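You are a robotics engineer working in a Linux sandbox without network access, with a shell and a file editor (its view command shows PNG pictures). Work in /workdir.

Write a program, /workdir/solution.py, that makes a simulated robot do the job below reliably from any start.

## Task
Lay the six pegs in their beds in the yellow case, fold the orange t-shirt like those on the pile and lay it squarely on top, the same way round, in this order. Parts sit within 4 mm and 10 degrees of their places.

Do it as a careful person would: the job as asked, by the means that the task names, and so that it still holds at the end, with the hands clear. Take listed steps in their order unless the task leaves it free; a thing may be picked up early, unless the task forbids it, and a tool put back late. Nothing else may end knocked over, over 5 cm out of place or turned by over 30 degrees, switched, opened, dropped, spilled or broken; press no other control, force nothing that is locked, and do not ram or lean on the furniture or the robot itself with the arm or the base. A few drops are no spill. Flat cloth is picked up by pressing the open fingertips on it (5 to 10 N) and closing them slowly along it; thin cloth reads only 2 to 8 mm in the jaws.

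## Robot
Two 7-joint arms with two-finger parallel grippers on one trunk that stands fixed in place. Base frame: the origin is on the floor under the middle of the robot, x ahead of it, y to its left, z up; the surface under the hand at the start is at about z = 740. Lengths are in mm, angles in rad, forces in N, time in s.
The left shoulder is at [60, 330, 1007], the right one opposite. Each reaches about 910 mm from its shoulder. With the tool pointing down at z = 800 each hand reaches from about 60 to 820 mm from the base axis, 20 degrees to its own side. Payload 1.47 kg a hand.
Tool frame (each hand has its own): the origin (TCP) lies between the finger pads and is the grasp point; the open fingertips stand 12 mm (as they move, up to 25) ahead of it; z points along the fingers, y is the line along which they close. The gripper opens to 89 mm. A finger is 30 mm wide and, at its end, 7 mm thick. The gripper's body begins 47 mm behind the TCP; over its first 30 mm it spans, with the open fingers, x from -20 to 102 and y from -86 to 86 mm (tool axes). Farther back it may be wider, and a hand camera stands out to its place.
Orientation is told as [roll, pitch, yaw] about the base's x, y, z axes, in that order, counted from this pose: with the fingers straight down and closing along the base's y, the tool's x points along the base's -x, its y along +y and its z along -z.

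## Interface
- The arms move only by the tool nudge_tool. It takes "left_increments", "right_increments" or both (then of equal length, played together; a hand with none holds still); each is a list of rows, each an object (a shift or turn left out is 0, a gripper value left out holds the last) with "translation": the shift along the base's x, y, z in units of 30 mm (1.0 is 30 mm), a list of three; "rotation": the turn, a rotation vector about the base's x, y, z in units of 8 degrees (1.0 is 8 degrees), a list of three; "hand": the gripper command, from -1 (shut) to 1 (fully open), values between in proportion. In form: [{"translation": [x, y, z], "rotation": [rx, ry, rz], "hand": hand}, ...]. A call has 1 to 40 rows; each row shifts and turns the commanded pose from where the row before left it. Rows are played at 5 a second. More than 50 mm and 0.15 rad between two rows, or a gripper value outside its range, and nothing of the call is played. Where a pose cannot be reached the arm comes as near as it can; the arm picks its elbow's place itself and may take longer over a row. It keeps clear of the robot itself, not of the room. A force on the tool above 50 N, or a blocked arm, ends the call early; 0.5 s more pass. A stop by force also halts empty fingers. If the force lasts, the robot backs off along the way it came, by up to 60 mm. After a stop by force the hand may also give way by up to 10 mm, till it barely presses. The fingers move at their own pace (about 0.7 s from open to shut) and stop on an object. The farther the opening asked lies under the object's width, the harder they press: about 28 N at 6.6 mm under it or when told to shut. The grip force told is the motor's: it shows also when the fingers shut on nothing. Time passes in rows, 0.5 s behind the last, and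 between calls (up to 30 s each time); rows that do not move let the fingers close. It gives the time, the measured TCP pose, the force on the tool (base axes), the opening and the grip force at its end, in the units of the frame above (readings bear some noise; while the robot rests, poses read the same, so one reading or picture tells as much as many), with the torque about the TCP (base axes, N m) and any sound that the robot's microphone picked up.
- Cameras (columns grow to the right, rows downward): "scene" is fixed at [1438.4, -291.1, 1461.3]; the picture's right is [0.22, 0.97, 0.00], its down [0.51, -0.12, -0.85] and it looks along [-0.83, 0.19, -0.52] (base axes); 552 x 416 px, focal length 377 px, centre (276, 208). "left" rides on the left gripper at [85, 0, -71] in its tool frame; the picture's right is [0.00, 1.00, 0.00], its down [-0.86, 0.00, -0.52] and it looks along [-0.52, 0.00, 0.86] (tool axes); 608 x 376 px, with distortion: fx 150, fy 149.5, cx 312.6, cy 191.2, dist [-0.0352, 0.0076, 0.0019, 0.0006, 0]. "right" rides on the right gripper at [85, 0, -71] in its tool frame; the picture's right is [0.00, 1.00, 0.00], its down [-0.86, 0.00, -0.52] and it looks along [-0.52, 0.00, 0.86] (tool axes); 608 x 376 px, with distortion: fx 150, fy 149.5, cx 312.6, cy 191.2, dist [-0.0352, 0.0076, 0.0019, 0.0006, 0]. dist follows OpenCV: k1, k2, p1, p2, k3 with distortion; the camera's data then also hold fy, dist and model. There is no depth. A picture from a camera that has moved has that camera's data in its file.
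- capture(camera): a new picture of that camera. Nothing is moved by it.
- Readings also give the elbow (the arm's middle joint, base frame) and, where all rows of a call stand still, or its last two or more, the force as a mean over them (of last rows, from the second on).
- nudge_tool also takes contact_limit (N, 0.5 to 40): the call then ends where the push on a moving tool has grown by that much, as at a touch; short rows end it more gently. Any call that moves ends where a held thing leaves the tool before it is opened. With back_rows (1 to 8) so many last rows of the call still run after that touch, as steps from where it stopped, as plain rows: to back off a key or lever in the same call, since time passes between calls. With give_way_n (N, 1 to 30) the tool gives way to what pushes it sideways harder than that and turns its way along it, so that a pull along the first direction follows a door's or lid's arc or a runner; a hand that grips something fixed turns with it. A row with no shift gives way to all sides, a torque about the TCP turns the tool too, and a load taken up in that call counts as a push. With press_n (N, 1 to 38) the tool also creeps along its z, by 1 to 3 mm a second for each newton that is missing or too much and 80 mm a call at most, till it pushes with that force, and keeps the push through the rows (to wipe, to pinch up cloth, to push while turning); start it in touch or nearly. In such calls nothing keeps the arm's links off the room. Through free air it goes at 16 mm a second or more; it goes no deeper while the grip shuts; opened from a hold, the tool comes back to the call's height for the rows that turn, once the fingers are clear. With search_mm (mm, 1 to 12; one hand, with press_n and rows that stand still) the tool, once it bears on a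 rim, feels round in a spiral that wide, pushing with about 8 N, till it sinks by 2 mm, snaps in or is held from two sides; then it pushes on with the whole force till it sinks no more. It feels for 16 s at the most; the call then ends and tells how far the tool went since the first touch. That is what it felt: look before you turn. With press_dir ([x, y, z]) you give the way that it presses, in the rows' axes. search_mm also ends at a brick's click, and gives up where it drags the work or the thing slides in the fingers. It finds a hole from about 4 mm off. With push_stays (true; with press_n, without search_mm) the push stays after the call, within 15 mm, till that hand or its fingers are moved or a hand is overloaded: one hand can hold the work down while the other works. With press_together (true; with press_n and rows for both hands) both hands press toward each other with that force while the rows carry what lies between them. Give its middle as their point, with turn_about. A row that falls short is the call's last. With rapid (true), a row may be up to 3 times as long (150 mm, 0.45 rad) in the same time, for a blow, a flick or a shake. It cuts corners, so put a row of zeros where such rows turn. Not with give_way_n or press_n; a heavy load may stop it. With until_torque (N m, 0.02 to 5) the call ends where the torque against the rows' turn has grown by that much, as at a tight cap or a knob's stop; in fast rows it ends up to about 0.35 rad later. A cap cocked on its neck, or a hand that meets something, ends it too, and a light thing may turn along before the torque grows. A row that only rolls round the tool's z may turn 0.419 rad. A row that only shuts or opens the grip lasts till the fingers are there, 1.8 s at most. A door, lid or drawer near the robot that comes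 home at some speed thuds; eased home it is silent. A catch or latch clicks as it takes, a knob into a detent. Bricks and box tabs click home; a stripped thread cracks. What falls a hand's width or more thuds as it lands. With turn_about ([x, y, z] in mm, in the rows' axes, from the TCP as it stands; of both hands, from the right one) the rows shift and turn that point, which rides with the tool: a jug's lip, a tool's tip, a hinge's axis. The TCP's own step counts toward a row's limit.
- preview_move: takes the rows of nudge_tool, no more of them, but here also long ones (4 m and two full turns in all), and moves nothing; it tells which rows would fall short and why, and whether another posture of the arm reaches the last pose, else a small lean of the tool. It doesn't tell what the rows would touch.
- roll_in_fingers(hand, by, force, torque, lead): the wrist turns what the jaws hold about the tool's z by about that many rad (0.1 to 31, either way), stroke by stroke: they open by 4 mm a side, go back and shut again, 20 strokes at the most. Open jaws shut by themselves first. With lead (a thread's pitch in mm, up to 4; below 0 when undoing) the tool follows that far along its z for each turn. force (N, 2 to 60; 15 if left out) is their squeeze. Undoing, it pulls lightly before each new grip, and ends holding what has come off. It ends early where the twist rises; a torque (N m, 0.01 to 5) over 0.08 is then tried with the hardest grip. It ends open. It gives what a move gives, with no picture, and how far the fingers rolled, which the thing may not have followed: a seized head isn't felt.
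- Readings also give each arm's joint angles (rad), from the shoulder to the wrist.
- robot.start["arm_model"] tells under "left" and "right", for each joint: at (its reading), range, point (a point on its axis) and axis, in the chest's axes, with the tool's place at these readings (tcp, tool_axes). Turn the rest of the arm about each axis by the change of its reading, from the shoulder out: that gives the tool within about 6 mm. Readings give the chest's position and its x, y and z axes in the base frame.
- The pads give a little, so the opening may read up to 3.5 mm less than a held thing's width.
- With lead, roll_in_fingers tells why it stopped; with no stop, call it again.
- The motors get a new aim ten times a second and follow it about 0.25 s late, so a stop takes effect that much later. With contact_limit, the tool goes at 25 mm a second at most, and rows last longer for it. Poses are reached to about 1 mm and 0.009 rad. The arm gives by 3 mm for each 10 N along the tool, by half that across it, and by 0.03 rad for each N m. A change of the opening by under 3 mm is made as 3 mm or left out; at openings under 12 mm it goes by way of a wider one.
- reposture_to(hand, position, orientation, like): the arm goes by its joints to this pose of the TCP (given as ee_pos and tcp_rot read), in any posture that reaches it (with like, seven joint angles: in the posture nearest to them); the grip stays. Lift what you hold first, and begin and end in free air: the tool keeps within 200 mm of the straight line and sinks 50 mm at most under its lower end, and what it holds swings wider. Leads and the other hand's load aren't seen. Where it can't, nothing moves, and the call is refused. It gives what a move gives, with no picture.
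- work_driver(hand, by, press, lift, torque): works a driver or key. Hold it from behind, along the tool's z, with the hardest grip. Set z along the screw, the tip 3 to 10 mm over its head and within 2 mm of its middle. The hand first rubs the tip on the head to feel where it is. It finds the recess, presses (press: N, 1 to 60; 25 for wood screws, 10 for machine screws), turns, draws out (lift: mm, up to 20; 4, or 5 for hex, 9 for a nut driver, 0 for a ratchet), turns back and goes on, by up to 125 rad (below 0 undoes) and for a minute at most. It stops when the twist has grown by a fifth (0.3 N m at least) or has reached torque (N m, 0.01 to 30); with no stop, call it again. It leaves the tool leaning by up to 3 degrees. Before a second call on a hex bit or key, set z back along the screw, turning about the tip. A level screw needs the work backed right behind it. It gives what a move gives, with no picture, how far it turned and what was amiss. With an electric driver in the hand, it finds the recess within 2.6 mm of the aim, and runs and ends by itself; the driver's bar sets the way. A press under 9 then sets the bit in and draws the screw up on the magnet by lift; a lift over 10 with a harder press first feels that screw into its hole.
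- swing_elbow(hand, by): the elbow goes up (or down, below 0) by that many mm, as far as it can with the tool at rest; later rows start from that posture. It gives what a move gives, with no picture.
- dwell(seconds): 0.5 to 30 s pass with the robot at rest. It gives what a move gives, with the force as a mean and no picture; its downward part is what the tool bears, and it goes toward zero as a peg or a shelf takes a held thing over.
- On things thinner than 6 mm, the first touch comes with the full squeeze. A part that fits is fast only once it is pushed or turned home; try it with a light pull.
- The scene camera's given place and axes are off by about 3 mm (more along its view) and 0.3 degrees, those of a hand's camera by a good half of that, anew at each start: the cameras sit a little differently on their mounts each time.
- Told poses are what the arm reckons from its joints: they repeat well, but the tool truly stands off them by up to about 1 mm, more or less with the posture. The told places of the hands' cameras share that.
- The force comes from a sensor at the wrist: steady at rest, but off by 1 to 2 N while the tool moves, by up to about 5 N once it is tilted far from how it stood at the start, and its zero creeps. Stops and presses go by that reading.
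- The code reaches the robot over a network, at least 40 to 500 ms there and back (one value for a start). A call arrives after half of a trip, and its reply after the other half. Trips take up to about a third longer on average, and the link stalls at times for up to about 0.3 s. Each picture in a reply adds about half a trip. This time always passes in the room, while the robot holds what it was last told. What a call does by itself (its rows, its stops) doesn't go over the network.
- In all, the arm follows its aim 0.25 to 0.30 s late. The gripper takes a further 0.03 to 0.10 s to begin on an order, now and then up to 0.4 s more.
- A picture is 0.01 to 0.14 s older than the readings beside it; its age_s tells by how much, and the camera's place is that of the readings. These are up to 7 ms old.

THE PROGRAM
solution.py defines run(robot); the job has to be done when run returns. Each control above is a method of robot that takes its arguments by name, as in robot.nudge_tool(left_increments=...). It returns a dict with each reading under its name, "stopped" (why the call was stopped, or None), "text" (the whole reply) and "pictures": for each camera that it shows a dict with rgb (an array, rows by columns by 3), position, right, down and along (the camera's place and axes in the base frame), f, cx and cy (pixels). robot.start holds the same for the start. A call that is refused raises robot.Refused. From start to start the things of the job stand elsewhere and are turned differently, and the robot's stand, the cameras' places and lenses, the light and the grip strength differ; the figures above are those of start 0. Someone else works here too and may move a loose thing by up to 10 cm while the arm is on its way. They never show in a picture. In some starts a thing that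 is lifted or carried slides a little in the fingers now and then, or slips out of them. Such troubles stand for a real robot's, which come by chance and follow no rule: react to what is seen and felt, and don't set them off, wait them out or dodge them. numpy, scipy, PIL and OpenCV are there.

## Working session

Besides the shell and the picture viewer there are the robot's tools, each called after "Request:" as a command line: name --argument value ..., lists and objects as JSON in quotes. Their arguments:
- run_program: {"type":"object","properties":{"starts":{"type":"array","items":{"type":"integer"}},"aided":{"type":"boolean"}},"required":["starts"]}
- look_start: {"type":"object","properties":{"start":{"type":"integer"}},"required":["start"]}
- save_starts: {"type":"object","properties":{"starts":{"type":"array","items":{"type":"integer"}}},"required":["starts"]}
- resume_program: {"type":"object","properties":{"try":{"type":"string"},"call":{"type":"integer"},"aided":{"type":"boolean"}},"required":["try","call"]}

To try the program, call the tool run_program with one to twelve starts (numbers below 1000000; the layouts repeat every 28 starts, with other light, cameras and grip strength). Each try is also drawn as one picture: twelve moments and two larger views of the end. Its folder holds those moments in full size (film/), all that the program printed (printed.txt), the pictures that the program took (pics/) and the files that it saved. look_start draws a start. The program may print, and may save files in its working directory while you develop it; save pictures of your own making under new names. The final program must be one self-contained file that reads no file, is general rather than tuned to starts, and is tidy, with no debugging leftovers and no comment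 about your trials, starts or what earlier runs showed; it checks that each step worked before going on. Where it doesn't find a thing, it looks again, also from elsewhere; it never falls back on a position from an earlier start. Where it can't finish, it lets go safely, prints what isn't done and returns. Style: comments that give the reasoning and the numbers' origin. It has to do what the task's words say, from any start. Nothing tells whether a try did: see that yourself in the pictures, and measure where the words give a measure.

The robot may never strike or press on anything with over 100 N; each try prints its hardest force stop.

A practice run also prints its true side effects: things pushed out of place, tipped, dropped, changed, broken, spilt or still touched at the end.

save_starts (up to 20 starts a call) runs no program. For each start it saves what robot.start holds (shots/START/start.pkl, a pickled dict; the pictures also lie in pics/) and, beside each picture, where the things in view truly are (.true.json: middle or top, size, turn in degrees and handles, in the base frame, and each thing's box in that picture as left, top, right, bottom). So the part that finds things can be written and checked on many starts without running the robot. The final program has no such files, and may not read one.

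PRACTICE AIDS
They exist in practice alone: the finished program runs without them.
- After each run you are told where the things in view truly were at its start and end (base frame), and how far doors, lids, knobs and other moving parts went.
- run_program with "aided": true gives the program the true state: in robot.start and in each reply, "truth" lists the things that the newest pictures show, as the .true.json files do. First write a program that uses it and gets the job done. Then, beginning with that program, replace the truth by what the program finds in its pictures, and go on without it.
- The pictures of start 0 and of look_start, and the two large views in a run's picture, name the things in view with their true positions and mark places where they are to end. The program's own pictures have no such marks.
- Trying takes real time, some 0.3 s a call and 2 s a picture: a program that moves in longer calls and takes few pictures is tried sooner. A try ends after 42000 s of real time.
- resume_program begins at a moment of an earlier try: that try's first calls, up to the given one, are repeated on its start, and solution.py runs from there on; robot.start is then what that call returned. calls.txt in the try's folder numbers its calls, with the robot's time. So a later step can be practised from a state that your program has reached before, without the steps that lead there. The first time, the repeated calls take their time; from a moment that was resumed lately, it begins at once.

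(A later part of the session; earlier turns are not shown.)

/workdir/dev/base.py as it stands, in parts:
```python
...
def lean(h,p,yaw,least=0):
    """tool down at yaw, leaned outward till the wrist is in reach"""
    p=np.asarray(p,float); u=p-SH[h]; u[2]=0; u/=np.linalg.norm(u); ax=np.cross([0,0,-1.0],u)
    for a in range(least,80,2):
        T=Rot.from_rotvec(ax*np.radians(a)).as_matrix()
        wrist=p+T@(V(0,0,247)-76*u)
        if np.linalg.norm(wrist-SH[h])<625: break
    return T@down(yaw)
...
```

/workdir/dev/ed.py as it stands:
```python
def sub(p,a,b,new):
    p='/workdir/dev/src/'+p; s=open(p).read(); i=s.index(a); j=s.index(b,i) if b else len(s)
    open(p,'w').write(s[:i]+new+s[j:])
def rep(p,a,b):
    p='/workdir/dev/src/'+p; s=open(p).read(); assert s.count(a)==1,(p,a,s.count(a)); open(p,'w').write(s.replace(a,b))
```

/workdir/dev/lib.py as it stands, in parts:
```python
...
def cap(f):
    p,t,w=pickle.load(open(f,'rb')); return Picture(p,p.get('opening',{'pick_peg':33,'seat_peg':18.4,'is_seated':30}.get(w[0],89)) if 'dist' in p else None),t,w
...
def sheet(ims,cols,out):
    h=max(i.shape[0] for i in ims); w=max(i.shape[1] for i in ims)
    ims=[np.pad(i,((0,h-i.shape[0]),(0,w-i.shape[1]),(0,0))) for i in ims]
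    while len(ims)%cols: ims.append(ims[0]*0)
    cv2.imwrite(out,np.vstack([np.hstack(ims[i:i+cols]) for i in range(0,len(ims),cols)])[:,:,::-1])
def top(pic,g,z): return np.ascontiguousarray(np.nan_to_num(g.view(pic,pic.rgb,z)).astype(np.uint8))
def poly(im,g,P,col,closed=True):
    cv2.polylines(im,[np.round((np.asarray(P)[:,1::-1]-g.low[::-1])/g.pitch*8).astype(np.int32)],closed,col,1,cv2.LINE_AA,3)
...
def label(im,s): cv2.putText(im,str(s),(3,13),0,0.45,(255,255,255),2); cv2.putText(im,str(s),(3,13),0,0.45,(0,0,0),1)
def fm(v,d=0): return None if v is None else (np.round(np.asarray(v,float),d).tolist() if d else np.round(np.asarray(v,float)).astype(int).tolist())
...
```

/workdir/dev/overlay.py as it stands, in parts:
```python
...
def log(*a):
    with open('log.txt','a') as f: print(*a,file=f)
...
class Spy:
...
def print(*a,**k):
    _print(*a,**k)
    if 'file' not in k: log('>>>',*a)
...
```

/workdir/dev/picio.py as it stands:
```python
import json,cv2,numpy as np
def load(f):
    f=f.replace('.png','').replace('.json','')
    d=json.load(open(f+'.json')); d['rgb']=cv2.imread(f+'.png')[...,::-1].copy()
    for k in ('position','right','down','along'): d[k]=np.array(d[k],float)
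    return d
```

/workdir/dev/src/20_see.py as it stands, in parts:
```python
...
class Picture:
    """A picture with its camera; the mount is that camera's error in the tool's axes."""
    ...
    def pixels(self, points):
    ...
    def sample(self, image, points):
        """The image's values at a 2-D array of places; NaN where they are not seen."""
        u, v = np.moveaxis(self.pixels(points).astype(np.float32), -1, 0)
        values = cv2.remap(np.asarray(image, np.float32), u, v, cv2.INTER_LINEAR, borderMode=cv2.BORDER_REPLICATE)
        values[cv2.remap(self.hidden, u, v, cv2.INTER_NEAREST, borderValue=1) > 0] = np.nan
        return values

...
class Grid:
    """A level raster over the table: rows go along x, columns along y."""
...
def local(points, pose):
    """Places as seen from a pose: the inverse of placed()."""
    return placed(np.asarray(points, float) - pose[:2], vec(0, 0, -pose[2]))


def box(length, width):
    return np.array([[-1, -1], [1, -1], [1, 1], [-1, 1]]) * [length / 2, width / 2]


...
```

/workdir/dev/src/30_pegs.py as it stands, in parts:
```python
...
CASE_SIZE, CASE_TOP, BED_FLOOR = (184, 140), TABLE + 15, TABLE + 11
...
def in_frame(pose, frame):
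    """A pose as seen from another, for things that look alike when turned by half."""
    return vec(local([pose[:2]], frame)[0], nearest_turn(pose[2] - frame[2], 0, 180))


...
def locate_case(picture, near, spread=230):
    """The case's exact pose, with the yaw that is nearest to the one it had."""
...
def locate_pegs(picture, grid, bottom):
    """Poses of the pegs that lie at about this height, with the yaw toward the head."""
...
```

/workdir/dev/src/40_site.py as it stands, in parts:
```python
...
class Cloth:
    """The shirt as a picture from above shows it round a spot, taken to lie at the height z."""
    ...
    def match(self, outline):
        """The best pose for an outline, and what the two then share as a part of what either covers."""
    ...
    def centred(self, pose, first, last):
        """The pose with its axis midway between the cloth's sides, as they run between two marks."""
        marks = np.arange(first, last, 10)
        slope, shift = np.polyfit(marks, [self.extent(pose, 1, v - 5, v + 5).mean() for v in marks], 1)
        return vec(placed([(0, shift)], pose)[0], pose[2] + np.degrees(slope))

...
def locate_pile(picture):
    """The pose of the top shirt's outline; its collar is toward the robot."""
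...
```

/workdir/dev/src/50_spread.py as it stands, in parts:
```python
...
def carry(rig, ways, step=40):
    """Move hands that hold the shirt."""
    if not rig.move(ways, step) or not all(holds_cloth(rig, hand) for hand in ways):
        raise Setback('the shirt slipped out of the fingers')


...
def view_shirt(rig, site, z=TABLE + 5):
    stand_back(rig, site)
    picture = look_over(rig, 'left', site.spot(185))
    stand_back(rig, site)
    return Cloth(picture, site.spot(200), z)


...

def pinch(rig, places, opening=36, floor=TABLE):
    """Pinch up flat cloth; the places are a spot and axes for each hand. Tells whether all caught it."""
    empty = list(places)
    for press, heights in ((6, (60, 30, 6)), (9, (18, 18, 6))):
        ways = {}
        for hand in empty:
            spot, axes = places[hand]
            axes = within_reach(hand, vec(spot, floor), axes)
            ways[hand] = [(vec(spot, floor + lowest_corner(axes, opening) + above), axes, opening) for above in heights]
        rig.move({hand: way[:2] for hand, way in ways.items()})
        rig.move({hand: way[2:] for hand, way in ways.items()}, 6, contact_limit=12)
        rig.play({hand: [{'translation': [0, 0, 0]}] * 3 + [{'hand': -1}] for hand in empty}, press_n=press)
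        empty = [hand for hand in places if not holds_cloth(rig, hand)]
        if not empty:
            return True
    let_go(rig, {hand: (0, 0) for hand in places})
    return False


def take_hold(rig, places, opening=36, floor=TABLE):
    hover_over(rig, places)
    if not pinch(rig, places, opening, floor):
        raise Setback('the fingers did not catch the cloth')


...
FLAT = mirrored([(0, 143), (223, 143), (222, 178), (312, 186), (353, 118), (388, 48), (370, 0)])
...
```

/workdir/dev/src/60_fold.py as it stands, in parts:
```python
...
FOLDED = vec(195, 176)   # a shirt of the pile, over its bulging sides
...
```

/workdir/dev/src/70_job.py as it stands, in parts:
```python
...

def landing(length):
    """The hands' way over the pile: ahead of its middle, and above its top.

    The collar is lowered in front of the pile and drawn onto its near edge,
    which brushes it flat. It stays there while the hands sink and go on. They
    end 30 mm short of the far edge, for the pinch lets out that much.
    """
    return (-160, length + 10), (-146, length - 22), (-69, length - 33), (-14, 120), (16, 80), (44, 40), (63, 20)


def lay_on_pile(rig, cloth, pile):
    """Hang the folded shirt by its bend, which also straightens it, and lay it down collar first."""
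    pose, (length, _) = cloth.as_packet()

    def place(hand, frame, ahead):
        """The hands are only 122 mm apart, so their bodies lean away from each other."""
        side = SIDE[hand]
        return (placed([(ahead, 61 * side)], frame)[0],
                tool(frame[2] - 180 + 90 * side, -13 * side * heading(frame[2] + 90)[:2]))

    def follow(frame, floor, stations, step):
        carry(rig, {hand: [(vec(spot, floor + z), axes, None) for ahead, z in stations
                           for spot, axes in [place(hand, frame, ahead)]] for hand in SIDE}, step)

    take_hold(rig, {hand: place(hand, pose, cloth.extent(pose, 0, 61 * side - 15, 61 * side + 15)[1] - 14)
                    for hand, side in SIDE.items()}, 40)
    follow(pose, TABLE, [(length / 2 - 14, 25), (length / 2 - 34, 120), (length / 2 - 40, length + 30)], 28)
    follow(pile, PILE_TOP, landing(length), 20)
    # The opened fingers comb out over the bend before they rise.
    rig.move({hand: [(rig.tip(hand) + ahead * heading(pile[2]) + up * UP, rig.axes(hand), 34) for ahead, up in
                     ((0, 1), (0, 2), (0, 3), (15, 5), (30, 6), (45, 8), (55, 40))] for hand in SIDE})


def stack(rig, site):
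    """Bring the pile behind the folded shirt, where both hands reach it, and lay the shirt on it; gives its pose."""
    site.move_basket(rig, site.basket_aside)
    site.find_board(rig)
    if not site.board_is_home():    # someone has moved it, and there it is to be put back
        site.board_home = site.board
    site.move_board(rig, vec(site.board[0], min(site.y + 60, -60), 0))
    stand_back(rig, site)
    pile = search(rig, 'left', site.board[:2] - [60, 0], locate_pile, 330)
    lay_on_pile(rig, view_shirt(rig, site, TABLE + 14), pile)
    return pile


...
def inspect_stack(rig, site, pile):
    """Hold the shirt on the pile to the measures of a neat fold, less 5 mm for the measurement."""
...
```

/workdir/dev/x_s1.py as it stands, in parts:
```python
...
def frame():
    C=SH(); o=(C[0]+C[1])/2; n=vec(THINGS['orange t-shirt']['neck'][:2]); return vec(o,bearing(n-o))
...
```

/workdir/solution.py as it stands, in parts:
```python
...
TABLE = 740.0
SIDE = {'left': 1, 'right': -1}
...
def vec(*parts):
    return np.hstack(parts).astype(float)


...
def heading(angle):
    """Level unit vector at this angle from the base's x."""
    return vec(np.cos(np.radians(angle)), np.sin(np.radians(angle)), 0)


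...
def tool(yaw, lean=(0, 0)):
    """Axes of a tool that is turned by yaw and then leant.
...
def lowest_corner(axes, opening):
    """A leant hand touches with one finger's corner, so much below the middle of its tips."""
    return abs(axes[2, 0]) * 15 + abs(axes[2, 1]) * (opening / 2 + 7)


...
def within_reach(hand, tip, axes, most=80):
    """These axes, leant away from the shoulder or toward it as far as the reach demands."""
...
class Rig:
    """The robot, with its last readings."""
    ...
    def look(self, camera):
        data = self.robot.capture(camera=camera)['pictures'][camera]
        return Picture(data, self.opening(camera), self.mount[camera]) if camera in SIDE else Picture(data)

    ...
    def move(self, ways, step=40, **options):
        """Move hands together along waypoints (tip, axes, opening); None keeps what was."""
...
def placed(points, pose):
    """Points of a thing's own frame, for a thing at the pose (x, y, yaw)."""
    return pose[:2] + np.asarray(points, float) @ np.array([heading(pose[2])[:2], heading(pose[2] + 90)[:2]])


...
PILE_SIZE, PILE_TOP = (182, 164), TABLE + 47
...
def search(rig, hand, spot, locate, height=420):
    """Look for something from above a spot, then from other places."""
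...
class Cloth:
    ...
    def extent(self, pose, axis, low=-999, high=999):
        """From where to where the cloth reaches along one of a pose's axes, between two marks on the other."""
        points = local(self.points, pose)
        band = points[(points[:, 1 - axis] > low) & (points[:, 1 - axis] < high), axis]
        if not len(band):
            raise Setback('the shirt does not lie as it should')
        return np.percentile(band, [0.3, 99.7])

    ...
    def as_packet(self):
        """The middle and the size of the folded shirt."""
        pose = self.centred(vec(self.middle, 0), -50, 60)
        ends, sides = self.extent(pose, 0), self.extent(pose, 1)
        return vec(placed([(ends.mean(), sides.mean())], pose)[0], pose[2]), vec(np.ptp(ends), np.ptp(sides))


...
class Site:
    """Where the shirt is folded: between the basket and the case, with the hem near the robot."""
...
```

View /workdir/tmp/a.png

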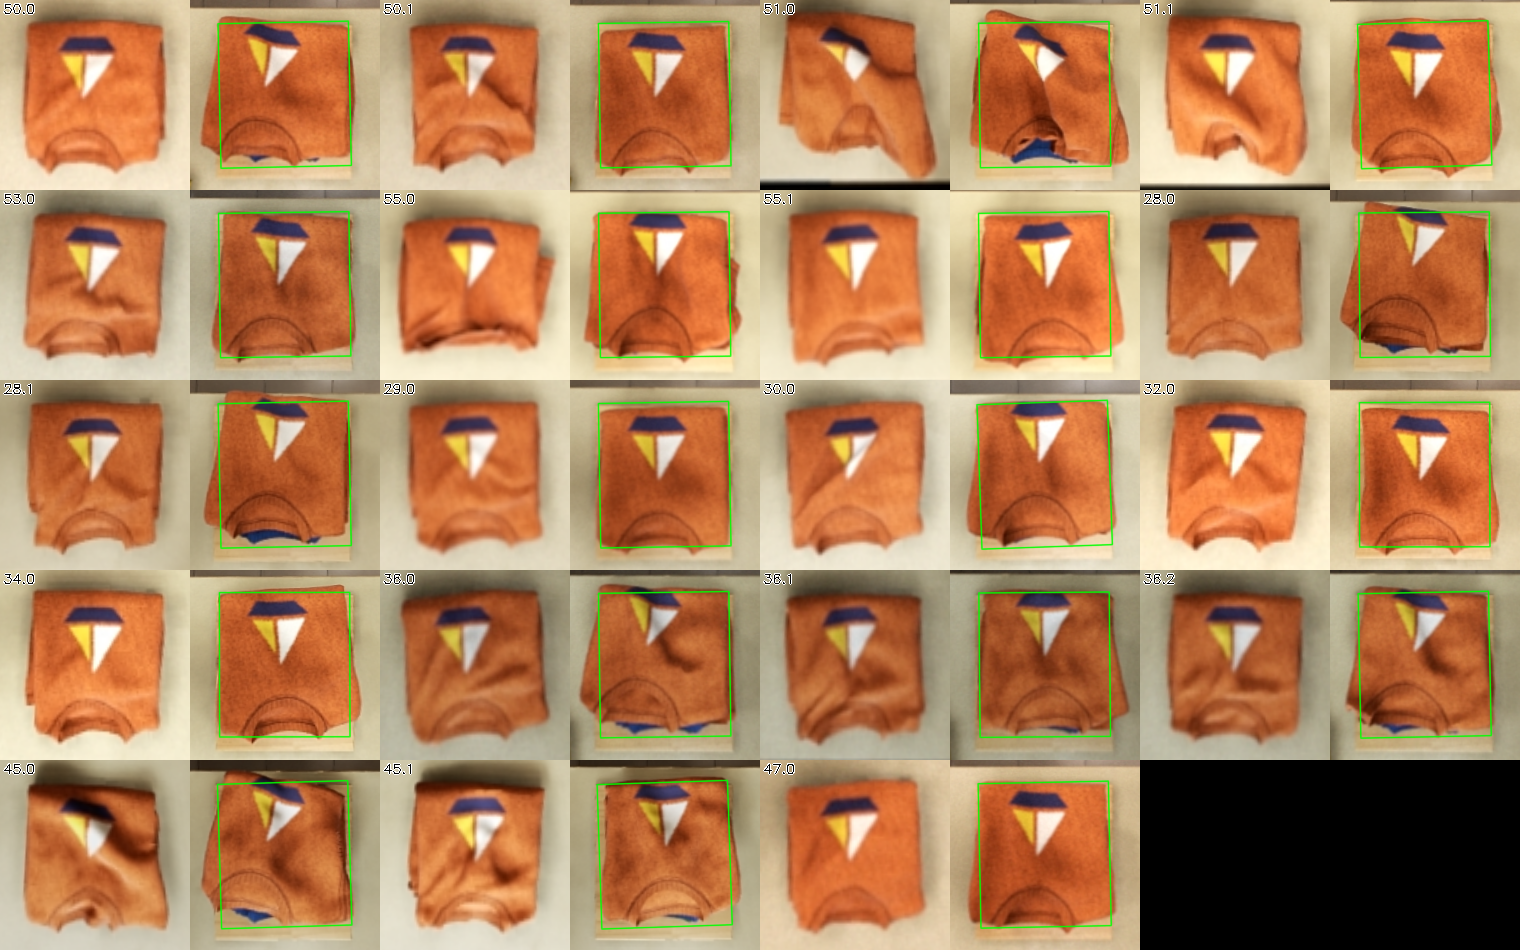

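```bash
cd /workdir; cat > /tmp/c.py <<'EOF'
exec(open('/workdir/dev/lib.py').read()); exec(open('/workdir/dev/picio.py').read())
for s,pic in ((36,319),(28,299),(45,323),(51,330)):
    d=f'runs/033_start{s}'
    calls=[l.split() for l in open(d+'/calls.txt')]
    caps=[c for c in calls if c[3]=='capture']
    fs=sorted(glob.glob(d+'/pics/*.json'),key=lambda f:int(f.split('/')[-1].split('_')[0]))
    fs=[f for f in fs if not f.split('/')[-1].startswith('000')]
    print(s,len(caps),len(fs))
    k=[i for i,f in enumerate(fs) if f.split('/')[-1].startswith(str(pic))][0]
    for i in range(k-9,k+3): print('  ',caps[i][:2],fs[i].split('/')[-1],fm(json.load(open(fs[i]))['position']))
    n=int(caps[k][0]); print([(c[0],c[3][:4]) for c in calls[n-5:n+1]])
EOF
python3 /tmp/c.py; grep -h "^site" runs/03[12]_start{8,17,23}/log.txt 2>/dev/null; grep -h "^site" runs/029_start0/log.txt; for s in 15 20 18; do grep -h -A1 "turn_over\|let_go" runs/030_start$s/log.txt | grep "SHORT\|!!" | cut -c1-220 | tail -4; done
```

```text
36 128 128
   ['200', '416.4'] 240_left.json [561, -113, 1160]
   ['215', '462.4'] 257_left.json [561, -113, 1159]
   ['229', '494.5'] 273_left.json [561, -112, 1160]
   ['243', '528.7'] 288_left.json [562, -113, 1159]
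   ['256', '565.2'] 302_left.json [561, -112, 1160]
   ['259', '570.1'] 305_right.json [468, -499, 1160]
   ['261', '573.3'] 307_right.json [738, -487, 1111]
   ['263', '575.4'] 309_right.json [737, -488, 1111]
   ['269', '596.1'] 316_right.json [738, -60, 1111]
   ['272', '601.3'] 319_left.json [681, -53, 1070]
   ['275', '606.5'] 322_left.json [562, -114, 1160]
   ['289', '645.3'] 338_left.json [725, -56, 1103]
[('268', 'nudg'), ('269', 'capt'), ('270', 'repo'), ('271', 'nudg'), ('272', 'capt'), ('273', 'repo')]
28 95 95
   ['183', '372.0'] 220_left.json [514, -207, 1162]
   ['198', '412.6'] 237_left.json [514, -210, 1162]
   ['212', '445.4'] 252_left.json [515, -208, 1163]
   ['226', '483.1'] 268_left.json [515, -208, 1161]
   ['239', '518.4'] 282_left.json [514, -209, 1161]
   ['242', '522.6'] 285_right.json [419, -604, 1160]
   ['244', '525.9'] 287_right.json [694, -589, 1111]
   ['246', '527.8'] 290_right.json [694, -589, 1111]
   ['252', '548.8'] 296_right.json [696, -154, 1110]
   ['255', '554.6'] 299_left.json [639, -149, 1070]
   ['258', '560.9'] 303_left.json [515, -209, 1163]
   ['272', '597.6'] 318_left.json [675, -139, 1106]
[('251', 'nudg'), ('252', 'capt'), ('253', 'repo'), ('254', 'nudg'), ('255', 'capt'), ('256', 'repo')]
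45 100 100
   ['203', '359.7'] 241_left.json [570, -68, 1159]
   ['218', '399.9'] 258_left.json [570, -68, 1160]
   ['232', '430.6'] 273_left.json [571, -66, 1161]
   ['246', '461.5'] 288_left.json [570, -66, 1160]
   ['262', '499.5'] 306_left.json [570, -67, 1160]
   ['265', '504.3'] 309_right.json [478, -461, 1160]
   ['267', '507.5'] 311_right.json [746, -443, 1111]
   ['269', '509.9'] 313_right.json [748, -442, 1109]
   ['275', '528.9'] 320_right.json [747, -60, 1110]
   ['278', '534.2'] 323_left.json [690, -54, 1071]
   ['281', '540.2'] 326_left.json [569, -66, 1160]
   ['295', '575.5'] 341_left.json [730, -51, 1105]
[('274', 'nudg'), ('275', 'capt'), ('276', 'repo'), ('277', 'nudg'), ('278', 'capt'), ('279', 'repo')]
51 103 103
   ['213', '362.4'] 251_left.json [464, -198, 1159]
   ['228', '401.7'] 268_left.json [464, -195, 1160]
   ['242', '429.2'] 284_left.json [463, -198, 1159]
   ['256', '460.4'] 299_left.json [465, -196, 1160]
   ['269', '493.8'] 313_left.json [464, -196, 1161]
   ['272', '498.2'] 316_right.json [380, -591, 1161]
   ['274', '501.4'] 318_right.json [640, -574, 1111]
   ['276', '503.6'] 320_right.json [642, -572, 1109]
   ['282', '522.5'] 327_right.json [642, -140, 1110]
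   ['285', '528.5'] 330_left.json [584, -134, 1071]
   ['288', '533.9'] 334_left.json [464, -198, 1159]
   ['302', '570.2'] 349_left.json [629, -135, 1099]
[('281', 'nudg'), ('282', 'capt'), ('283', 'repo'), ('284', 'nudg'), ('285', 'capt'), ('286', 'repo')]
site 376.5870964000869 -113.48565615323741
site 376.5437956061443 -113.23854070002619
site 387.0314430799367 -65.31966656259868
site 387.908569867963 -65.73214430951572
site 277.4567479318631 -200.33994768962862
site 337.2982675029116 -210.06647192716196
#376 turn_over t=743.3 r=109 L=[288, -152, 831] w2.8 g27 [0, 1, 0] e[121, 221, 1277] j[58, 15, 6, 130, -12, 18, 162] R=[303, -295, 834] w5.9 g3 [0, 1, 1] e[-102, -265, 1248] j[-16, -45, 21, 178, 45, 43, 59]  !!right hand
    SHORT left [280, -158, 757] [12, 0, 50]
#309 let_go t=605.8 r=35 L=[268, -49, 806] w26.0 g0 [1, 1, 0] e[93, 267, 1296] j[70, 4, -10, 151, -22, 9, 173] R=[295, -190, 783] w26.3 g0 [0, 0, 0] e[18, -333, 1302] j[26, -17, 18, 175, 72, 8, 61]  !!right hand out of r
    SHORT left [272, -55, 808] [1, 1, -26]
    SHORT left [627, 74, 815] [1, 8, -3]
```

```bash
cd /workdir; cp -r dev/src dev/src_033; cat > /tmp/e.py <<'EOF'
exec(open('/workdir/dev/ed.py').read())
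sub('70_job.py','def landing(','def stack(','''def landing(length):
    """The hands' way over the pile: ahead of its middle, and above its top.

    The collar is lowered in front of the pile and drawn onto its near edge,
    which brushes it flat. It stays there while the hands sink and go on. They
    end 30 mm short of the far edge, for the pinch lets out that much.
    """
    return (-160, length + 6), (-148, length - 26), (-72, length - 37), (-17, 115), (13, 75), (41, 35), (61, 15)


# The fingers open and comb out over the bend, just above the shirt's 20 mm, so as not to drag its top layer.
COMBING = (61, 16), (61, 18), (61, 20), (76, 23), (91, 24), (106, 26), (116, 58)


def lay_on_pile(rig, cloth, pile):
    """Hang the folded shirt by its bend, which also straightens it, and lay it down collar first."""
    pose, (length, _) = cloth.as_packet()

    def place(hand, frame, ahead):
        """The hands are only 122 mm apart, so their bodies lean away from each other."""
        side = SIDE[hand]
        return (placed([(ahead, 61 * side)], frame)[0],
                tool(frame[2] - 180 + 90 * side, -13 * side * heading(frame[2] + 90)[:2]))

    def ways(frame, floor, stations, opening=None):
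        return {hand: [above_floor(hand, *place(hand, frame, ahead), floor + z, opening) for ahead, z in stations]
                for hand in SIDE}

    take_hold(rig, {hand: place(hand, pose, cloth.extent(pose, 0, 61 * side - 15, 61 * side + 15)[1] - 14)
                    for hand, side in SIDE.items()}, 40)
    carry(rig, ways(pose, TABLE, [(length / 2 - 14, 22), (length / 2 - 34, 117), (length / 2 - 40, length + 27)]), 28)
    carry(rig, ways(pile, PILE_TOP, landing(length)), 20)
    rig.move(ways(pile, PILE_TOP, COMBING, 34))


''')
rep('50_spread.py','''def pinch(rig''','''def above_floor(hand, spot, axes, height, opening):
    """A waypoint at which the fingers' lowest corner is at this height, however the hand has to lean."""
    axes = within_reach(hand, vec(spot, height), axes)
    return vec(spot, height + lowest_corner(axes, opening or 0)), axes, opening


def pinch(rig''')
sub('50_spread.py','''        ways = {}
        for hand in empty:''','''        rig.move({hand: way[:2]''','''        ways = {hand: [above_floor(hand, *places[hand], floor + above, opening) for above in heights] for hand in empty}
''')
EOF
python3 /tmp/e.py
cat > dev/x_r1.py <<'EOF'
SITES={36:(376,-113,740,-55),28:(331,-210,696,-150),45:(386,-66,748,-55),51:(277,-200,642,-137)}
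_mv=Rig.move
def mv(self,ways,step=40,**o):
    if len(ways)==2 and len(ways['left'])==len(COMBING) and ways['left'][0][2]==34:
        self.look('scene'); self.look('left'); self.look('right')
        _mv(self,{h:w[:3] for h,w in ways.items()},step); self.look('scene'); self.look('left'); self.look('right')
        r=_mv(self,{h:w[3:] for h,w in ways.items()},step); self.look('scene'); return r
    return _mv(self,ways,step,**o)
if WATCH: Rig.move=mv
def run(robot):
    try:
        rig=Rig(Spy(robot)); site=Site.__new__(Site); site.hem,site.y,bx,by=SITES[START]; site.board=vec(bx,by,0)
        pile=search(rig,'left',site.board[:2]-[60,0],locate_pile,330)
        lay_on_pile(rig,view_shirt(rig,site,TABLE+14),pile)
        try: inspect_stack(rig,site,pile)
        except Setback as e: log('REJ',e)
        log('RESULT',THINGS.get('orange t-shirt'),THINGS.get('folded blue t-shirt'))
    except Exception:
        import traceback; log(traceback.format_exc())
EOF
cat > dev/rb.sh <<'EOF'
#!/bin/sh
# rb.sh START WATCH [extra python]
cd /workdir; (echo "START=$1; WATCH=$2"; echo "$3"; cat dev/x_r1.py) > /tmp/x.py; sh dev/build.sh /tmp/x.py
EOF
sh dev/rb.sh 36 1; sed -n '/^def pinch/,/^def take_hold/p' solution.py
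```

```text
def pinch(rig, places, opening=36, floor=TABLE):
    """Pinch up flat cloth; the places are a spot and axes for each hand. Tells whether all caught it."""
    empty = list(places)
    for press, heights in ((6, (60, 30, 6)), (9, (18, 18, 6))):
        ways = {hand: [above_floor(hand, *places[hand], floor + above, opening) for above in heights] for hand in empty}
        rig.move({hand: way[:2] for hand, way in ways.items()})
        rig.move({hand: way[2:] for hand, way in ways.items()}, 6, contact_limit=12)
        rig.play({hand: [{'translation': [0, 0, 0]}] * 3 + [{'hand': -1}] for hand in empty}, press_n=press)
        empty = [hand for hand in places if not holds_cloth(rig, hand)]
        if not empty:
            return True
    let_go(rig, {hand: (0, 0) for hand in places})
    return False


def take_hold(rig, places, opening=36, floor=TABLE):
```

Request:
resume_program --try "033_start36" --call 271 --aided true

```text
start 36: the program ran to its end; ended at 656 s after 28 calls; force stops 0; side effects: line tee basket was pushed out of place; picture: runs/034_start36/film.png
truly, at the start (base frame, mm): yellow peg case middle [588.0, 186.0, 747.0], turned 94.0 degrees; blue storm peg middle [720.0, 229.0, 752.0], turned 89.0 degrees; blue storm peg middle [732.0, 323.0, 752.0], turned 76.0 degrees; blue storm peg middle [764.0, 223.0, 752.0], turned -93.0 degrees; blue storm peg middle [776.0, 317.0, 752.0], turned -103.0 degrees; blue storm peg middle [808.0, 218.0, 752.0], turned 87.0 degrees; blue storm peg middle [820.0, 311.0, 752.0], turned 78.0 degrees; orange t-shirt middle [471.0, -420.0, 778.0], its own corners (two of the hem, then the upper outer ends) [[568.0, -391.0, 747.0], [476.0, -385.0, 745.0], [404.0, -346.0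, 748.0], [502.0, -516.0, 745.0]], the middle of its top edge [375.0, -458.0, 755.0], 23% lying open; laundry soap bar middle [580.0, 740.0, 875.0], turned -160.0 degrees; small white clothes basket middle [469.0, -431.0, 785.0], turned 88.0 degrees
truly, at the end (base frame, mm): yellow peg case middle [588.0, 186.0, 747.0], turned 94.0 degrees; blue storm peg middle [630.0, 233.0, 759.0], turned 94.0 degrees; blue storm peg middle [586.0, 229.0, 759.0], turned 94.0 degrees; blue storm peg middle [542.0, 227.0, 759.0], turned -86.0 degrees; blue storm peg middle [635.0, 146.0, 759.0], turned -86.0 degrees; blue storm peg middle [592.0, 142.0, 759.0], turned 94.0 degrees; blue storm peg middle [547.0, 138.0, 761.0], turned 94.0 degrees; orange t-shirt middle [749.0, -51.0, 799.0], its own corners (two of the hem, then the upper outer ends) [[671.0, -126.0, 795.0], [673.0, -16.0, 801.0], [713.0, -39.0, 795.0], [723.0, -101.0, 801.0]], the middle of its top edge [649.0, -36.0, 788.0], 31% lying open; small white clothes basket middle [472.0, -502.0, 785.0], turned 90.0 degrees; peg tray middle [770.0, 270.0, 746.0], turned 83.0 degrees; folded blue t-shirt middle [746.0, -58.0, 776.0], turned 91.0 degrees; folded green t-shirt middle [742.0, -54.0, 756.0], turned 89.0 degrees
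```

```bash
cd /workdir; cut -c1-150 runs/034_start36/log.txt | sed -n '8,40p'; cat > dev/watch.py <<'EOF'
"""watch.py DIR OUT: scene crops and hand views of a watched release, then the stack"""
exec(open('/workdir/dev/lib.py').read())
ims=[]
for d in sys.argv[2:]:
    fs=sorted(glob.glob(f'runs/{d}/cap_*.pkl')); C=[cap(f) for f in fs]
    pile=locate_pile(C[0][0])
    for (p,t,w),f in list(zip(C,fs))[2:-1]:
        if 'dist' not in p.data:
            u,v=p.pixels(vec(pile[:2],810)); im=cv2.getRectSubPix(p.rgb,(130,100),(u,v)); im=cv2.resize(im,(390,300),interpolation=cv2.INTER_CUBIC)
        else: im=cv2.resize(p.rgb[:300,120:510],(390,300))
        ims.append(np.ascontiguousarray(np.clip(im,0,255).astype(np.uint8)))
    c=C[-1][0]; cl=Cloth(c,pile,PILE_TOP+14); p2,s2=cl.as_packet()
    print(d,'stack',fm(s2),'off',fm(local([p2[:2]],pile)[0]),fm(p2[2]-pile[2]),'edges',fm(cl.extent(pile,0)),fm(cl.extent(pile,1)))
    g=Grid(pile[:2]-128,pile[:2]+128,0.86); im=top(c,g,PILE_TOP+14); poly(im,g,placed(box(*FOLDED),pile),(0,255,0)); ims.append(np.ascontiguousarray(im[::-1,::-1]))
sheet(ims,4,sys.argv[1])
EOF
python3 dev/watch.py tmp/a.png 034_start36
```

```text
#8 hover t=620.2 r=5 R=[540, -181, 955] w88.8 g0 [0, 1, 0] e[139, -323, 1294] j[-10, 6, 23, 114, 12, 59, 94] 
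#9 mv t=622.1 r=6 L=[531, -49, 798] w40.4 g0 [1, 0, 1] R=[541, -182, 797] w39.6 g0 [1, 0, 0] 
#10 mv t=624.0 r=23 L=[532, -48, 775] w40.4 g1 [0, 0, 3] R=[540, -181, 775] w39.6 g0 [0, 0, 2] 
#11 pinch t=626.1 r=33 L=[532, -51, 776] w6.4 g28 [0, 0, 6] R=[540, -180, 774] w6.4 g28 [-1, 0, 6] 
#12 mv t=628.9 r=45 L=[509, -48, 982] w6.0 g28 [0, 0, 0] R=[515, -184, 984] w6.0 g28 [0, 0, -1] 
#13 mv t=634.8 r=105 L=[803, 17, 832] w6.0 g28 [0, 0, 1] R=[809, -123, 830] w6.0 g28 [0, 1, -1] 
#14 cap scene mv [[671, -126, 795], [674, -17, 802], [714, -39, 795], [724, -101, 801]] [650, -36, 788] 0.28
#15 cap left mv [[671, -126, 795], [674, -17, 802], [714, -39, 795], [724, -101, 801]] [650, -36, 788] 0.28
#16 cap right mv [[671, -126, 795], [674, -17, 802], [714, -39, 795], [724, -101, 801]] [650, -36, 788] 0.28
#17 mv t=637.9 r=28 L=[803, 15, 843] w34.0 g0 [0, 0, 0] R=[808, -123, 841] w34.0 g0 [0, 0, 0] 
#18 cap scene mv [[671, -126, 795], [673, -16, 801], [713, -39, 795], [723, -101, 801]] [649, -36, 788] 0.3
#19 cap left mv [[671, -126, 795], [673, -16, 801], [713, -39, 795], [723, -101, 801]] [649, -36, 788] 0.3
#20 cap right mv [[671, -126, 795], [673, -16, 801], [713, -39, 795], [723, -101, 801]] [649, -36, 788] 0.3
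#21 mv t=641.4 r=27 L=[852, 18, 882] w34.0 g0 [1, 0, 1] R=[858, -122, 881] w34.0 g0 [0, 1, 0] 
#22 cap scene mv [[671, -126, 795], [673, -16, 801], [713, -39, 795], [723, -101, 801]] [649, -36, 788] 0.31
#23 mv t=643.4 r=3 L=[852, 20, 947] w34.0 g0 [1, 0, 0] R=[856, -123, 950] w34.0 g0 [0, 1, 0] 
#24 hover t=646.1 r=4 L=[506, 188, 1046] w34.0 g0 [0, 1, 1] e[98, 317, 1302] j[14, -2, 3, 107, 0, 76, 18] 
#25 hover t=649.4 r=5 R=[506, -414, 1045] w34.0 g0 [0, 0, 0] e[85, -334, 1304] j[-12, -5, 1, 110, 0, 75, -11] 
#26 mv t=652.7 r=6 L=[662, -55, 1013] w88.8 g0 [0, 0, 0] 
#27 cap left look_from [[671, -126, 795], [673, -16, 801], [713, -39, 795], [723, -101, 801]] [649, -36, 788] 0.31
#28 hover t=656.3 r=6 L=[506, 186, 1045] w88.8 g0 [0, 0, 1] e[100, 317, 1302] j[17, -2, 1, 107, 0, 76, 18] 
RESULT {'name': 'orange t-shirt', 'centre': [749.0, -51.0, 799.0], 'corners': [[671.0, -149.0, 803.0], [838.0, -139.0, 807.0], [832.0, 37.0, 800.0], [
034_start36 stack [194, 191] off [-4, 4] -3 edges [-100, 91] [-89, 102]
```

View /workdir/tmp/a.png

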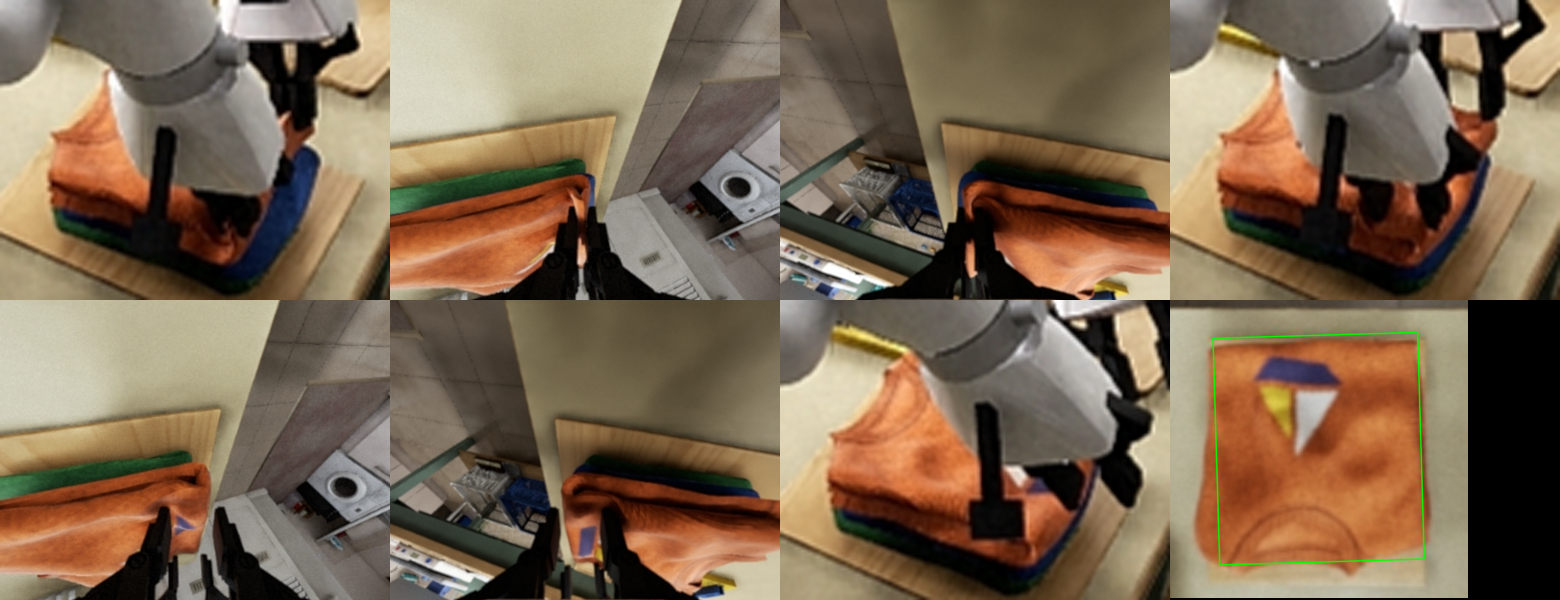

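```bash
cd /workdir; grep RESULT runs/034_start36/log.txt | cut -c1-900; cat > /tmp/c.py <<'EOF'
exec(open('/workdir/dev/lib.py').read()); exec(open('/workdir/dev/picio.py').read())
ims=[];R=[]
for s in '50 51 53 55 28 29 30 32 34 36 45 47'.split():
    fs=sorted(glob.glob(f'runs/033_start{s}/pics/*_left.json'),key=lambda f:int(f.split('/')[-1].split('_')[0]))
    D=[(f,np.array(json.load(open(f))['position'])) for f in fs]; k=0
    for i,(f,p) in enumerate(D):
        if abs(p[2]-TABLE-330)<14 and p[0]>520 and p[1]<10 and i+2<len(D) and abs(D[i+1][1][2]-TABLE-420)<14 and abs(D[i+2][1][2]-TABLE-360)<14:
            P=[Picture(load(D[i+j][0]),89) for j in (-4,-3,-2,-1)]; C=[Cloth(q,D[i-1][1],TABLE+5) for q in P[:3]]+[Cloth(P[3],D[i-1][1],TABLE+14)]
            pose,sh=C[0].match(FLAT); pose=C[0].centred(pose,20,200)
            far=local(C[0].points,pose); top_=far[far[:,0]>C[0].extent(pose,0)[1]-14]; neck=(top_[:,1].min()+top_[:,1].max())/2
            e=lambda c,a,b:c.extent(pose,1,a,b)
            r=np.r_[e(C[0],255,295),neck,e(C[1],20,60)[1],e(C[1],170,210)[1],e(C[1],290,330)[1],e(C[2],20,60),e(C[2],170,210),e(C[2],290,330)]
            pp,sz=C[3].as_packet(); m=local(C[3].print,pp)[:,1].mean()
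            print(f'{s}.{k}',round(float(sh),2),fm(r),fm(sz),fm(m)); R.append(r); k+=1
            g=Grid(pose[:2]+[-20,-130],pose[:2]+[420,130],1.7); im=top(P[2],g,745); poly(im,g,placed([(0,90),(390,90),(390,-90),(0,-90)],pose),(0,255,0)); im=np.ascontiguousarray(im[::-1,::-1]); label(im,f'{s}.{k-1}'); ims.append(im)
print(fm(np.median(R,0)),fm(np.std(R,0))); sheet(ims,10,'tmp/a.png')
EOF
python3 /tmp/c.py
```

```text
RESULT {'name': 'orange t-shirt', 'centre': [749.0, -51.0, 799.0], 'corners': [[671.0, -149.0, 803.0], [838.0, -139.0, 807.0], [832.0, 37.0, 800.0], [657.0, 42.0, 792.0]], 'top_z': 823.0, 'own_corners': [[671.0, -126.0, 795.0], [673.0, -16.0, 801.0], [713.0, -39.0, 795.0], [723.0, -101.0, 801.0]], 'lies_open': 0.31, 'neck': [649.0, -36.0, 788.0]} {'name': 'folded blue t-shirt', 'centre': [746.0, -58.0, 776.0], 'size': [180.0, 199.0, 20.0], 'yaw': 91.0, 'tilt': 0, 'foot_top_z': [766.0, 787.0]}
50.0 0.95 [-191, 175, 5, 94, 90, 88, -101, 78, -93, 80, -96, 80] [195, 186] 8
50.1 0.95 [-184, 186, -1, 98, 88, 80, -84, 82, -90, 80, -94, 78] [190, 168] 2
51.0 0.94 [-186, 174, 4, 97, 91, 91, -90, 79, -91, 82, -94, 84] [225, 197] 1
51.1 0.97 [-187, 185, -3, 97, 90, 90, -90, 85, -88, 84, -93, 84] [208, 180] 3
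53.0 0.94 [-173, 170, 8, 98, 94, 91, -91, 82, -89, 87, -92, 87] [185, 175] 3
55.0 0.94 [-182, 187, 4, 101, 94, 91, -89, 89, -90, 90, -94, 88] [176, 200] 3
55.1 0.95 [-169, 182, 10, 97, 93, 91, -88, 83, -88, 84, -93, 85] [198, 175] 0
28.0 0.95 [-179, 171, 4, 94, 91, 89, -95, 81, -89, 85, -92, 87] [186, 176] 2
28.1 0.95 [-176, 170, 7, 92, 93, 90, -94, 80, -91, 81, -90, 78] [193, 176] 0
29.0 0.94 [-186, 174, 7, 95, 90, 91, -93, 81, -88, 82, -87, 83] [194, 172] 2
30.0 0.94 [-185, 170, 4, 98, 95, 89, -92, 84, -91, 87, -94, 84] [193, 180] 2
32.0 0.95 [-190, 172, 2, 99, 90, 88, -91, 87, -92, 84, -92, 85] [191, 174] -1
34.0 0.96 [-185, 172, 2, 94, 92, 90, -95, 82, -90, 85, -89, 88] [199, 176] 1
36.0 0.95 [-191, 181, 3, 94, 91, 87, -98, 78, -99, 85, -93, 87] [192, 180] 10
36.1 0.92 [-181, 175, 8, 91, 89, 86, -101, 77, -98, 79, -96, 78] [187, 176] 1
36.2 0.94 [-177, 185, 7, 95, 87, 83, -99, 79, -97, 75, -101, 73] [189, 172] -1
45.0 0.92 [-176, 172, 4, 94, 91, 91, -92, 80, -91, 84, -91, 85] [187, 182] 6
45.1 0.94 [-195, 177, -2, 96, 88, 86, -94, 78, -89, 77, -91, 78] [190, 170] -3
47.0 0.95 [-181, 176, 7, 97, 93, 94, -92, 83, -89, 87, -90, 90] [195, 178] -2
[-184, 175, 4, 96, 91, 90, -92, 81, -90, 84, -93, 84] [7, 6, 3, 2, 2, 3, 4, 3, 3, 4, 3, 4]
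```

View /workdir/tmp/a.png

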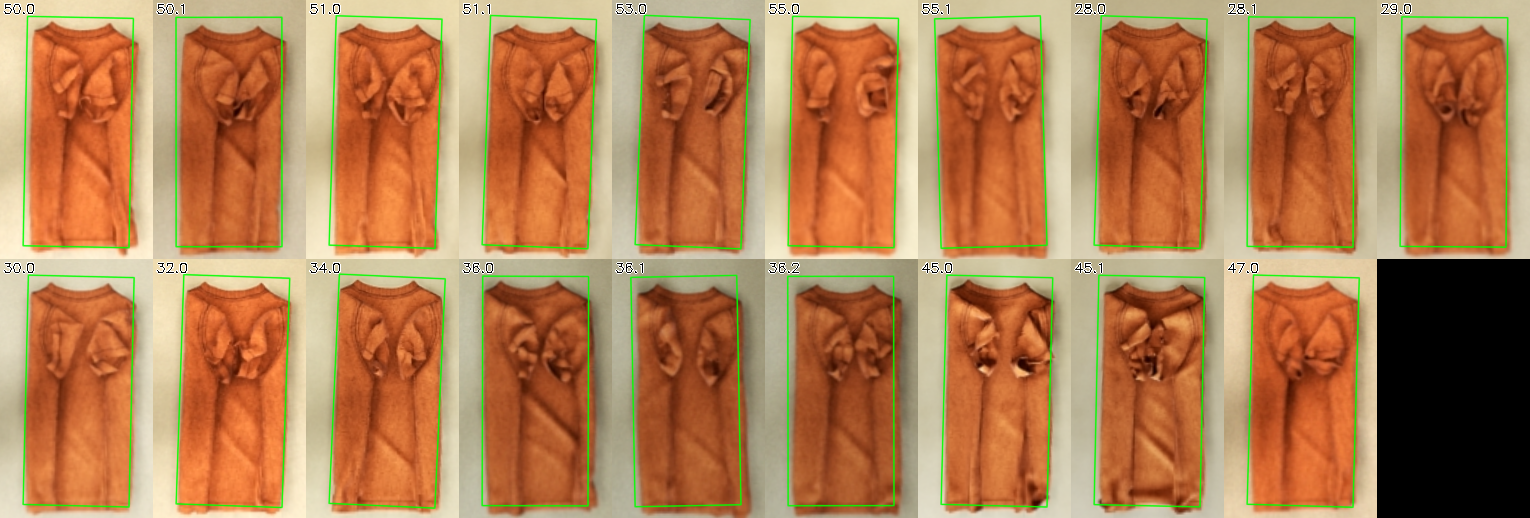

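```bash
cd /workdir; cat > /tmp/c.py <<'EOF'
exec(open('/workdir/dev/lib.py').read()); exec(open('/workdir/dev/picio.py').read())
seen=set()
for f in sorted(glob.glob('runs/034_start36/cap_*.pkl')):
    for x in cap(f)[1]:
        if 'peg' in x['name'] and str(x['centre']) not in seen: seen.add(str(x['centre'])); print({k:v for k,v in x.items() if k!='box'})
ims=[]
for s,case in ((36,vec(588,186,94)),(29,vec(515,280,-174)),(30,vec(512,258,-103))):
    fs=sorted(glob.glob(f'runs/033_start{s}/pics/*_left.json'),key=lambda f:int(f.split('/')[-1].split('_')[0]))
    p=Picture(load(fs[-1]),89); c=locate_case(p,case)
    print(s,[fm(in_frame(q,c),1) for q in locate_pegs(p,Grid(c[:2]-160,c[:2]+160,1.5),BED_FLOOR+1)])
    u,v=np.meshgrid(np.arange(-100,100,0.4),np.arange(-78,78,0.4)); P=placed(np.dstack([u,v]),c)
    ims.append(np.nan_to_num(p.sample(p.rgb,np.dstack([P,np.full(u.shape,762)]))).astype(np.uint8))
sheet(ims,3,'tmp/a.png')
EOF
python3 /tmp/c.py
```

```text
{'name': 'yellow peg case', 'centre': [588.0, 186.0, 747.0], 'size': [184.0, 140.0, 15.0], 'yaw': 94.0, 'tilt': 0, 'foot_top_z': [740.0, 755.0]}
{'name': 'blue storm peg', 'centre': [630.0, 233.0, 759.0], 'size': [76.0, 19.0, 16.0], 'yaw': 94.0, 'tilt': 0, 'foot_top_z': [751.0, 767.0]}
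{'name': 'blue storm peg', 'centre': [586.0, 229.0, 759.0], 'size': [76.0, 19.0, 16.0], 'yaw': 94.0, 'tilt': 0, 'foot_top_z': [751.0, 767.0]}
{'name': 'blue storm peg', 'centre': [542.0, 227.0, 759.0], 'size': [76.0, 19.0, 16.0], 'yaw': -86.0, 'tilt': 0, 'foot_top_z': [751.0, 767.0]}
{'name': 'blue storm peg', 'centre': [635.0, 146.0, 759.0], 'size': [76.0, 19.0, 16.0], 'yaw': -86.0, 'tilt': 0, 'foot_top_z': [751.0, 767.0]}
{'name': 'blue storm peg', 'centre': [592.0, 142.0, 759.0], 'size': [76.0, 19.0, 16.0], 'yaw': 94.0, 'tilt': 0, 'foot_top_z': [751.0, 767.0]}
{'name': 'blue storm peg', 'centre': [547.0, 138.0, 761.0], 'size': [76.0, 19.0, 16.0], 'yaw': 94.0, 'tilt': 3, 'foot_top_z': [751.0, 771.0]}
{'name': 'peg tray', 'centre': [770.0, 270.0, 746.0], 'size': [200.0, 150.0, 13.0], 'yaw': 83.0, 'tilt': 0, 'foot_top_z': [740.0, 753.0]}
36 [[43.4, -0.8, 1.1], [-44.1, -44.3, -1.1], [-44.7, -1.2, 0.8], [43.6, -45.8, -0.1], [44.0, 44.3, 0.1], [-45.3, 46.8, -1.1]]
29 [[-42.6, -44.4, 0.9], [43.1, -44.3, 1.3], [-42.3, 1.3, 1.4], [-42.8, 45.0, -0.3], [43.4, -0.3, -0.2], [44.3, 44.3, -0.2]]
30 [[-42.8, 0.5, 1.1], [-43.5, -44.8, -1.2], [-43.2, 44.5, -1.5], [43.0, 44.8, 0.8], [43.4, -45.4, -0.1], [44.0, -0.6, -0.4]]
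```

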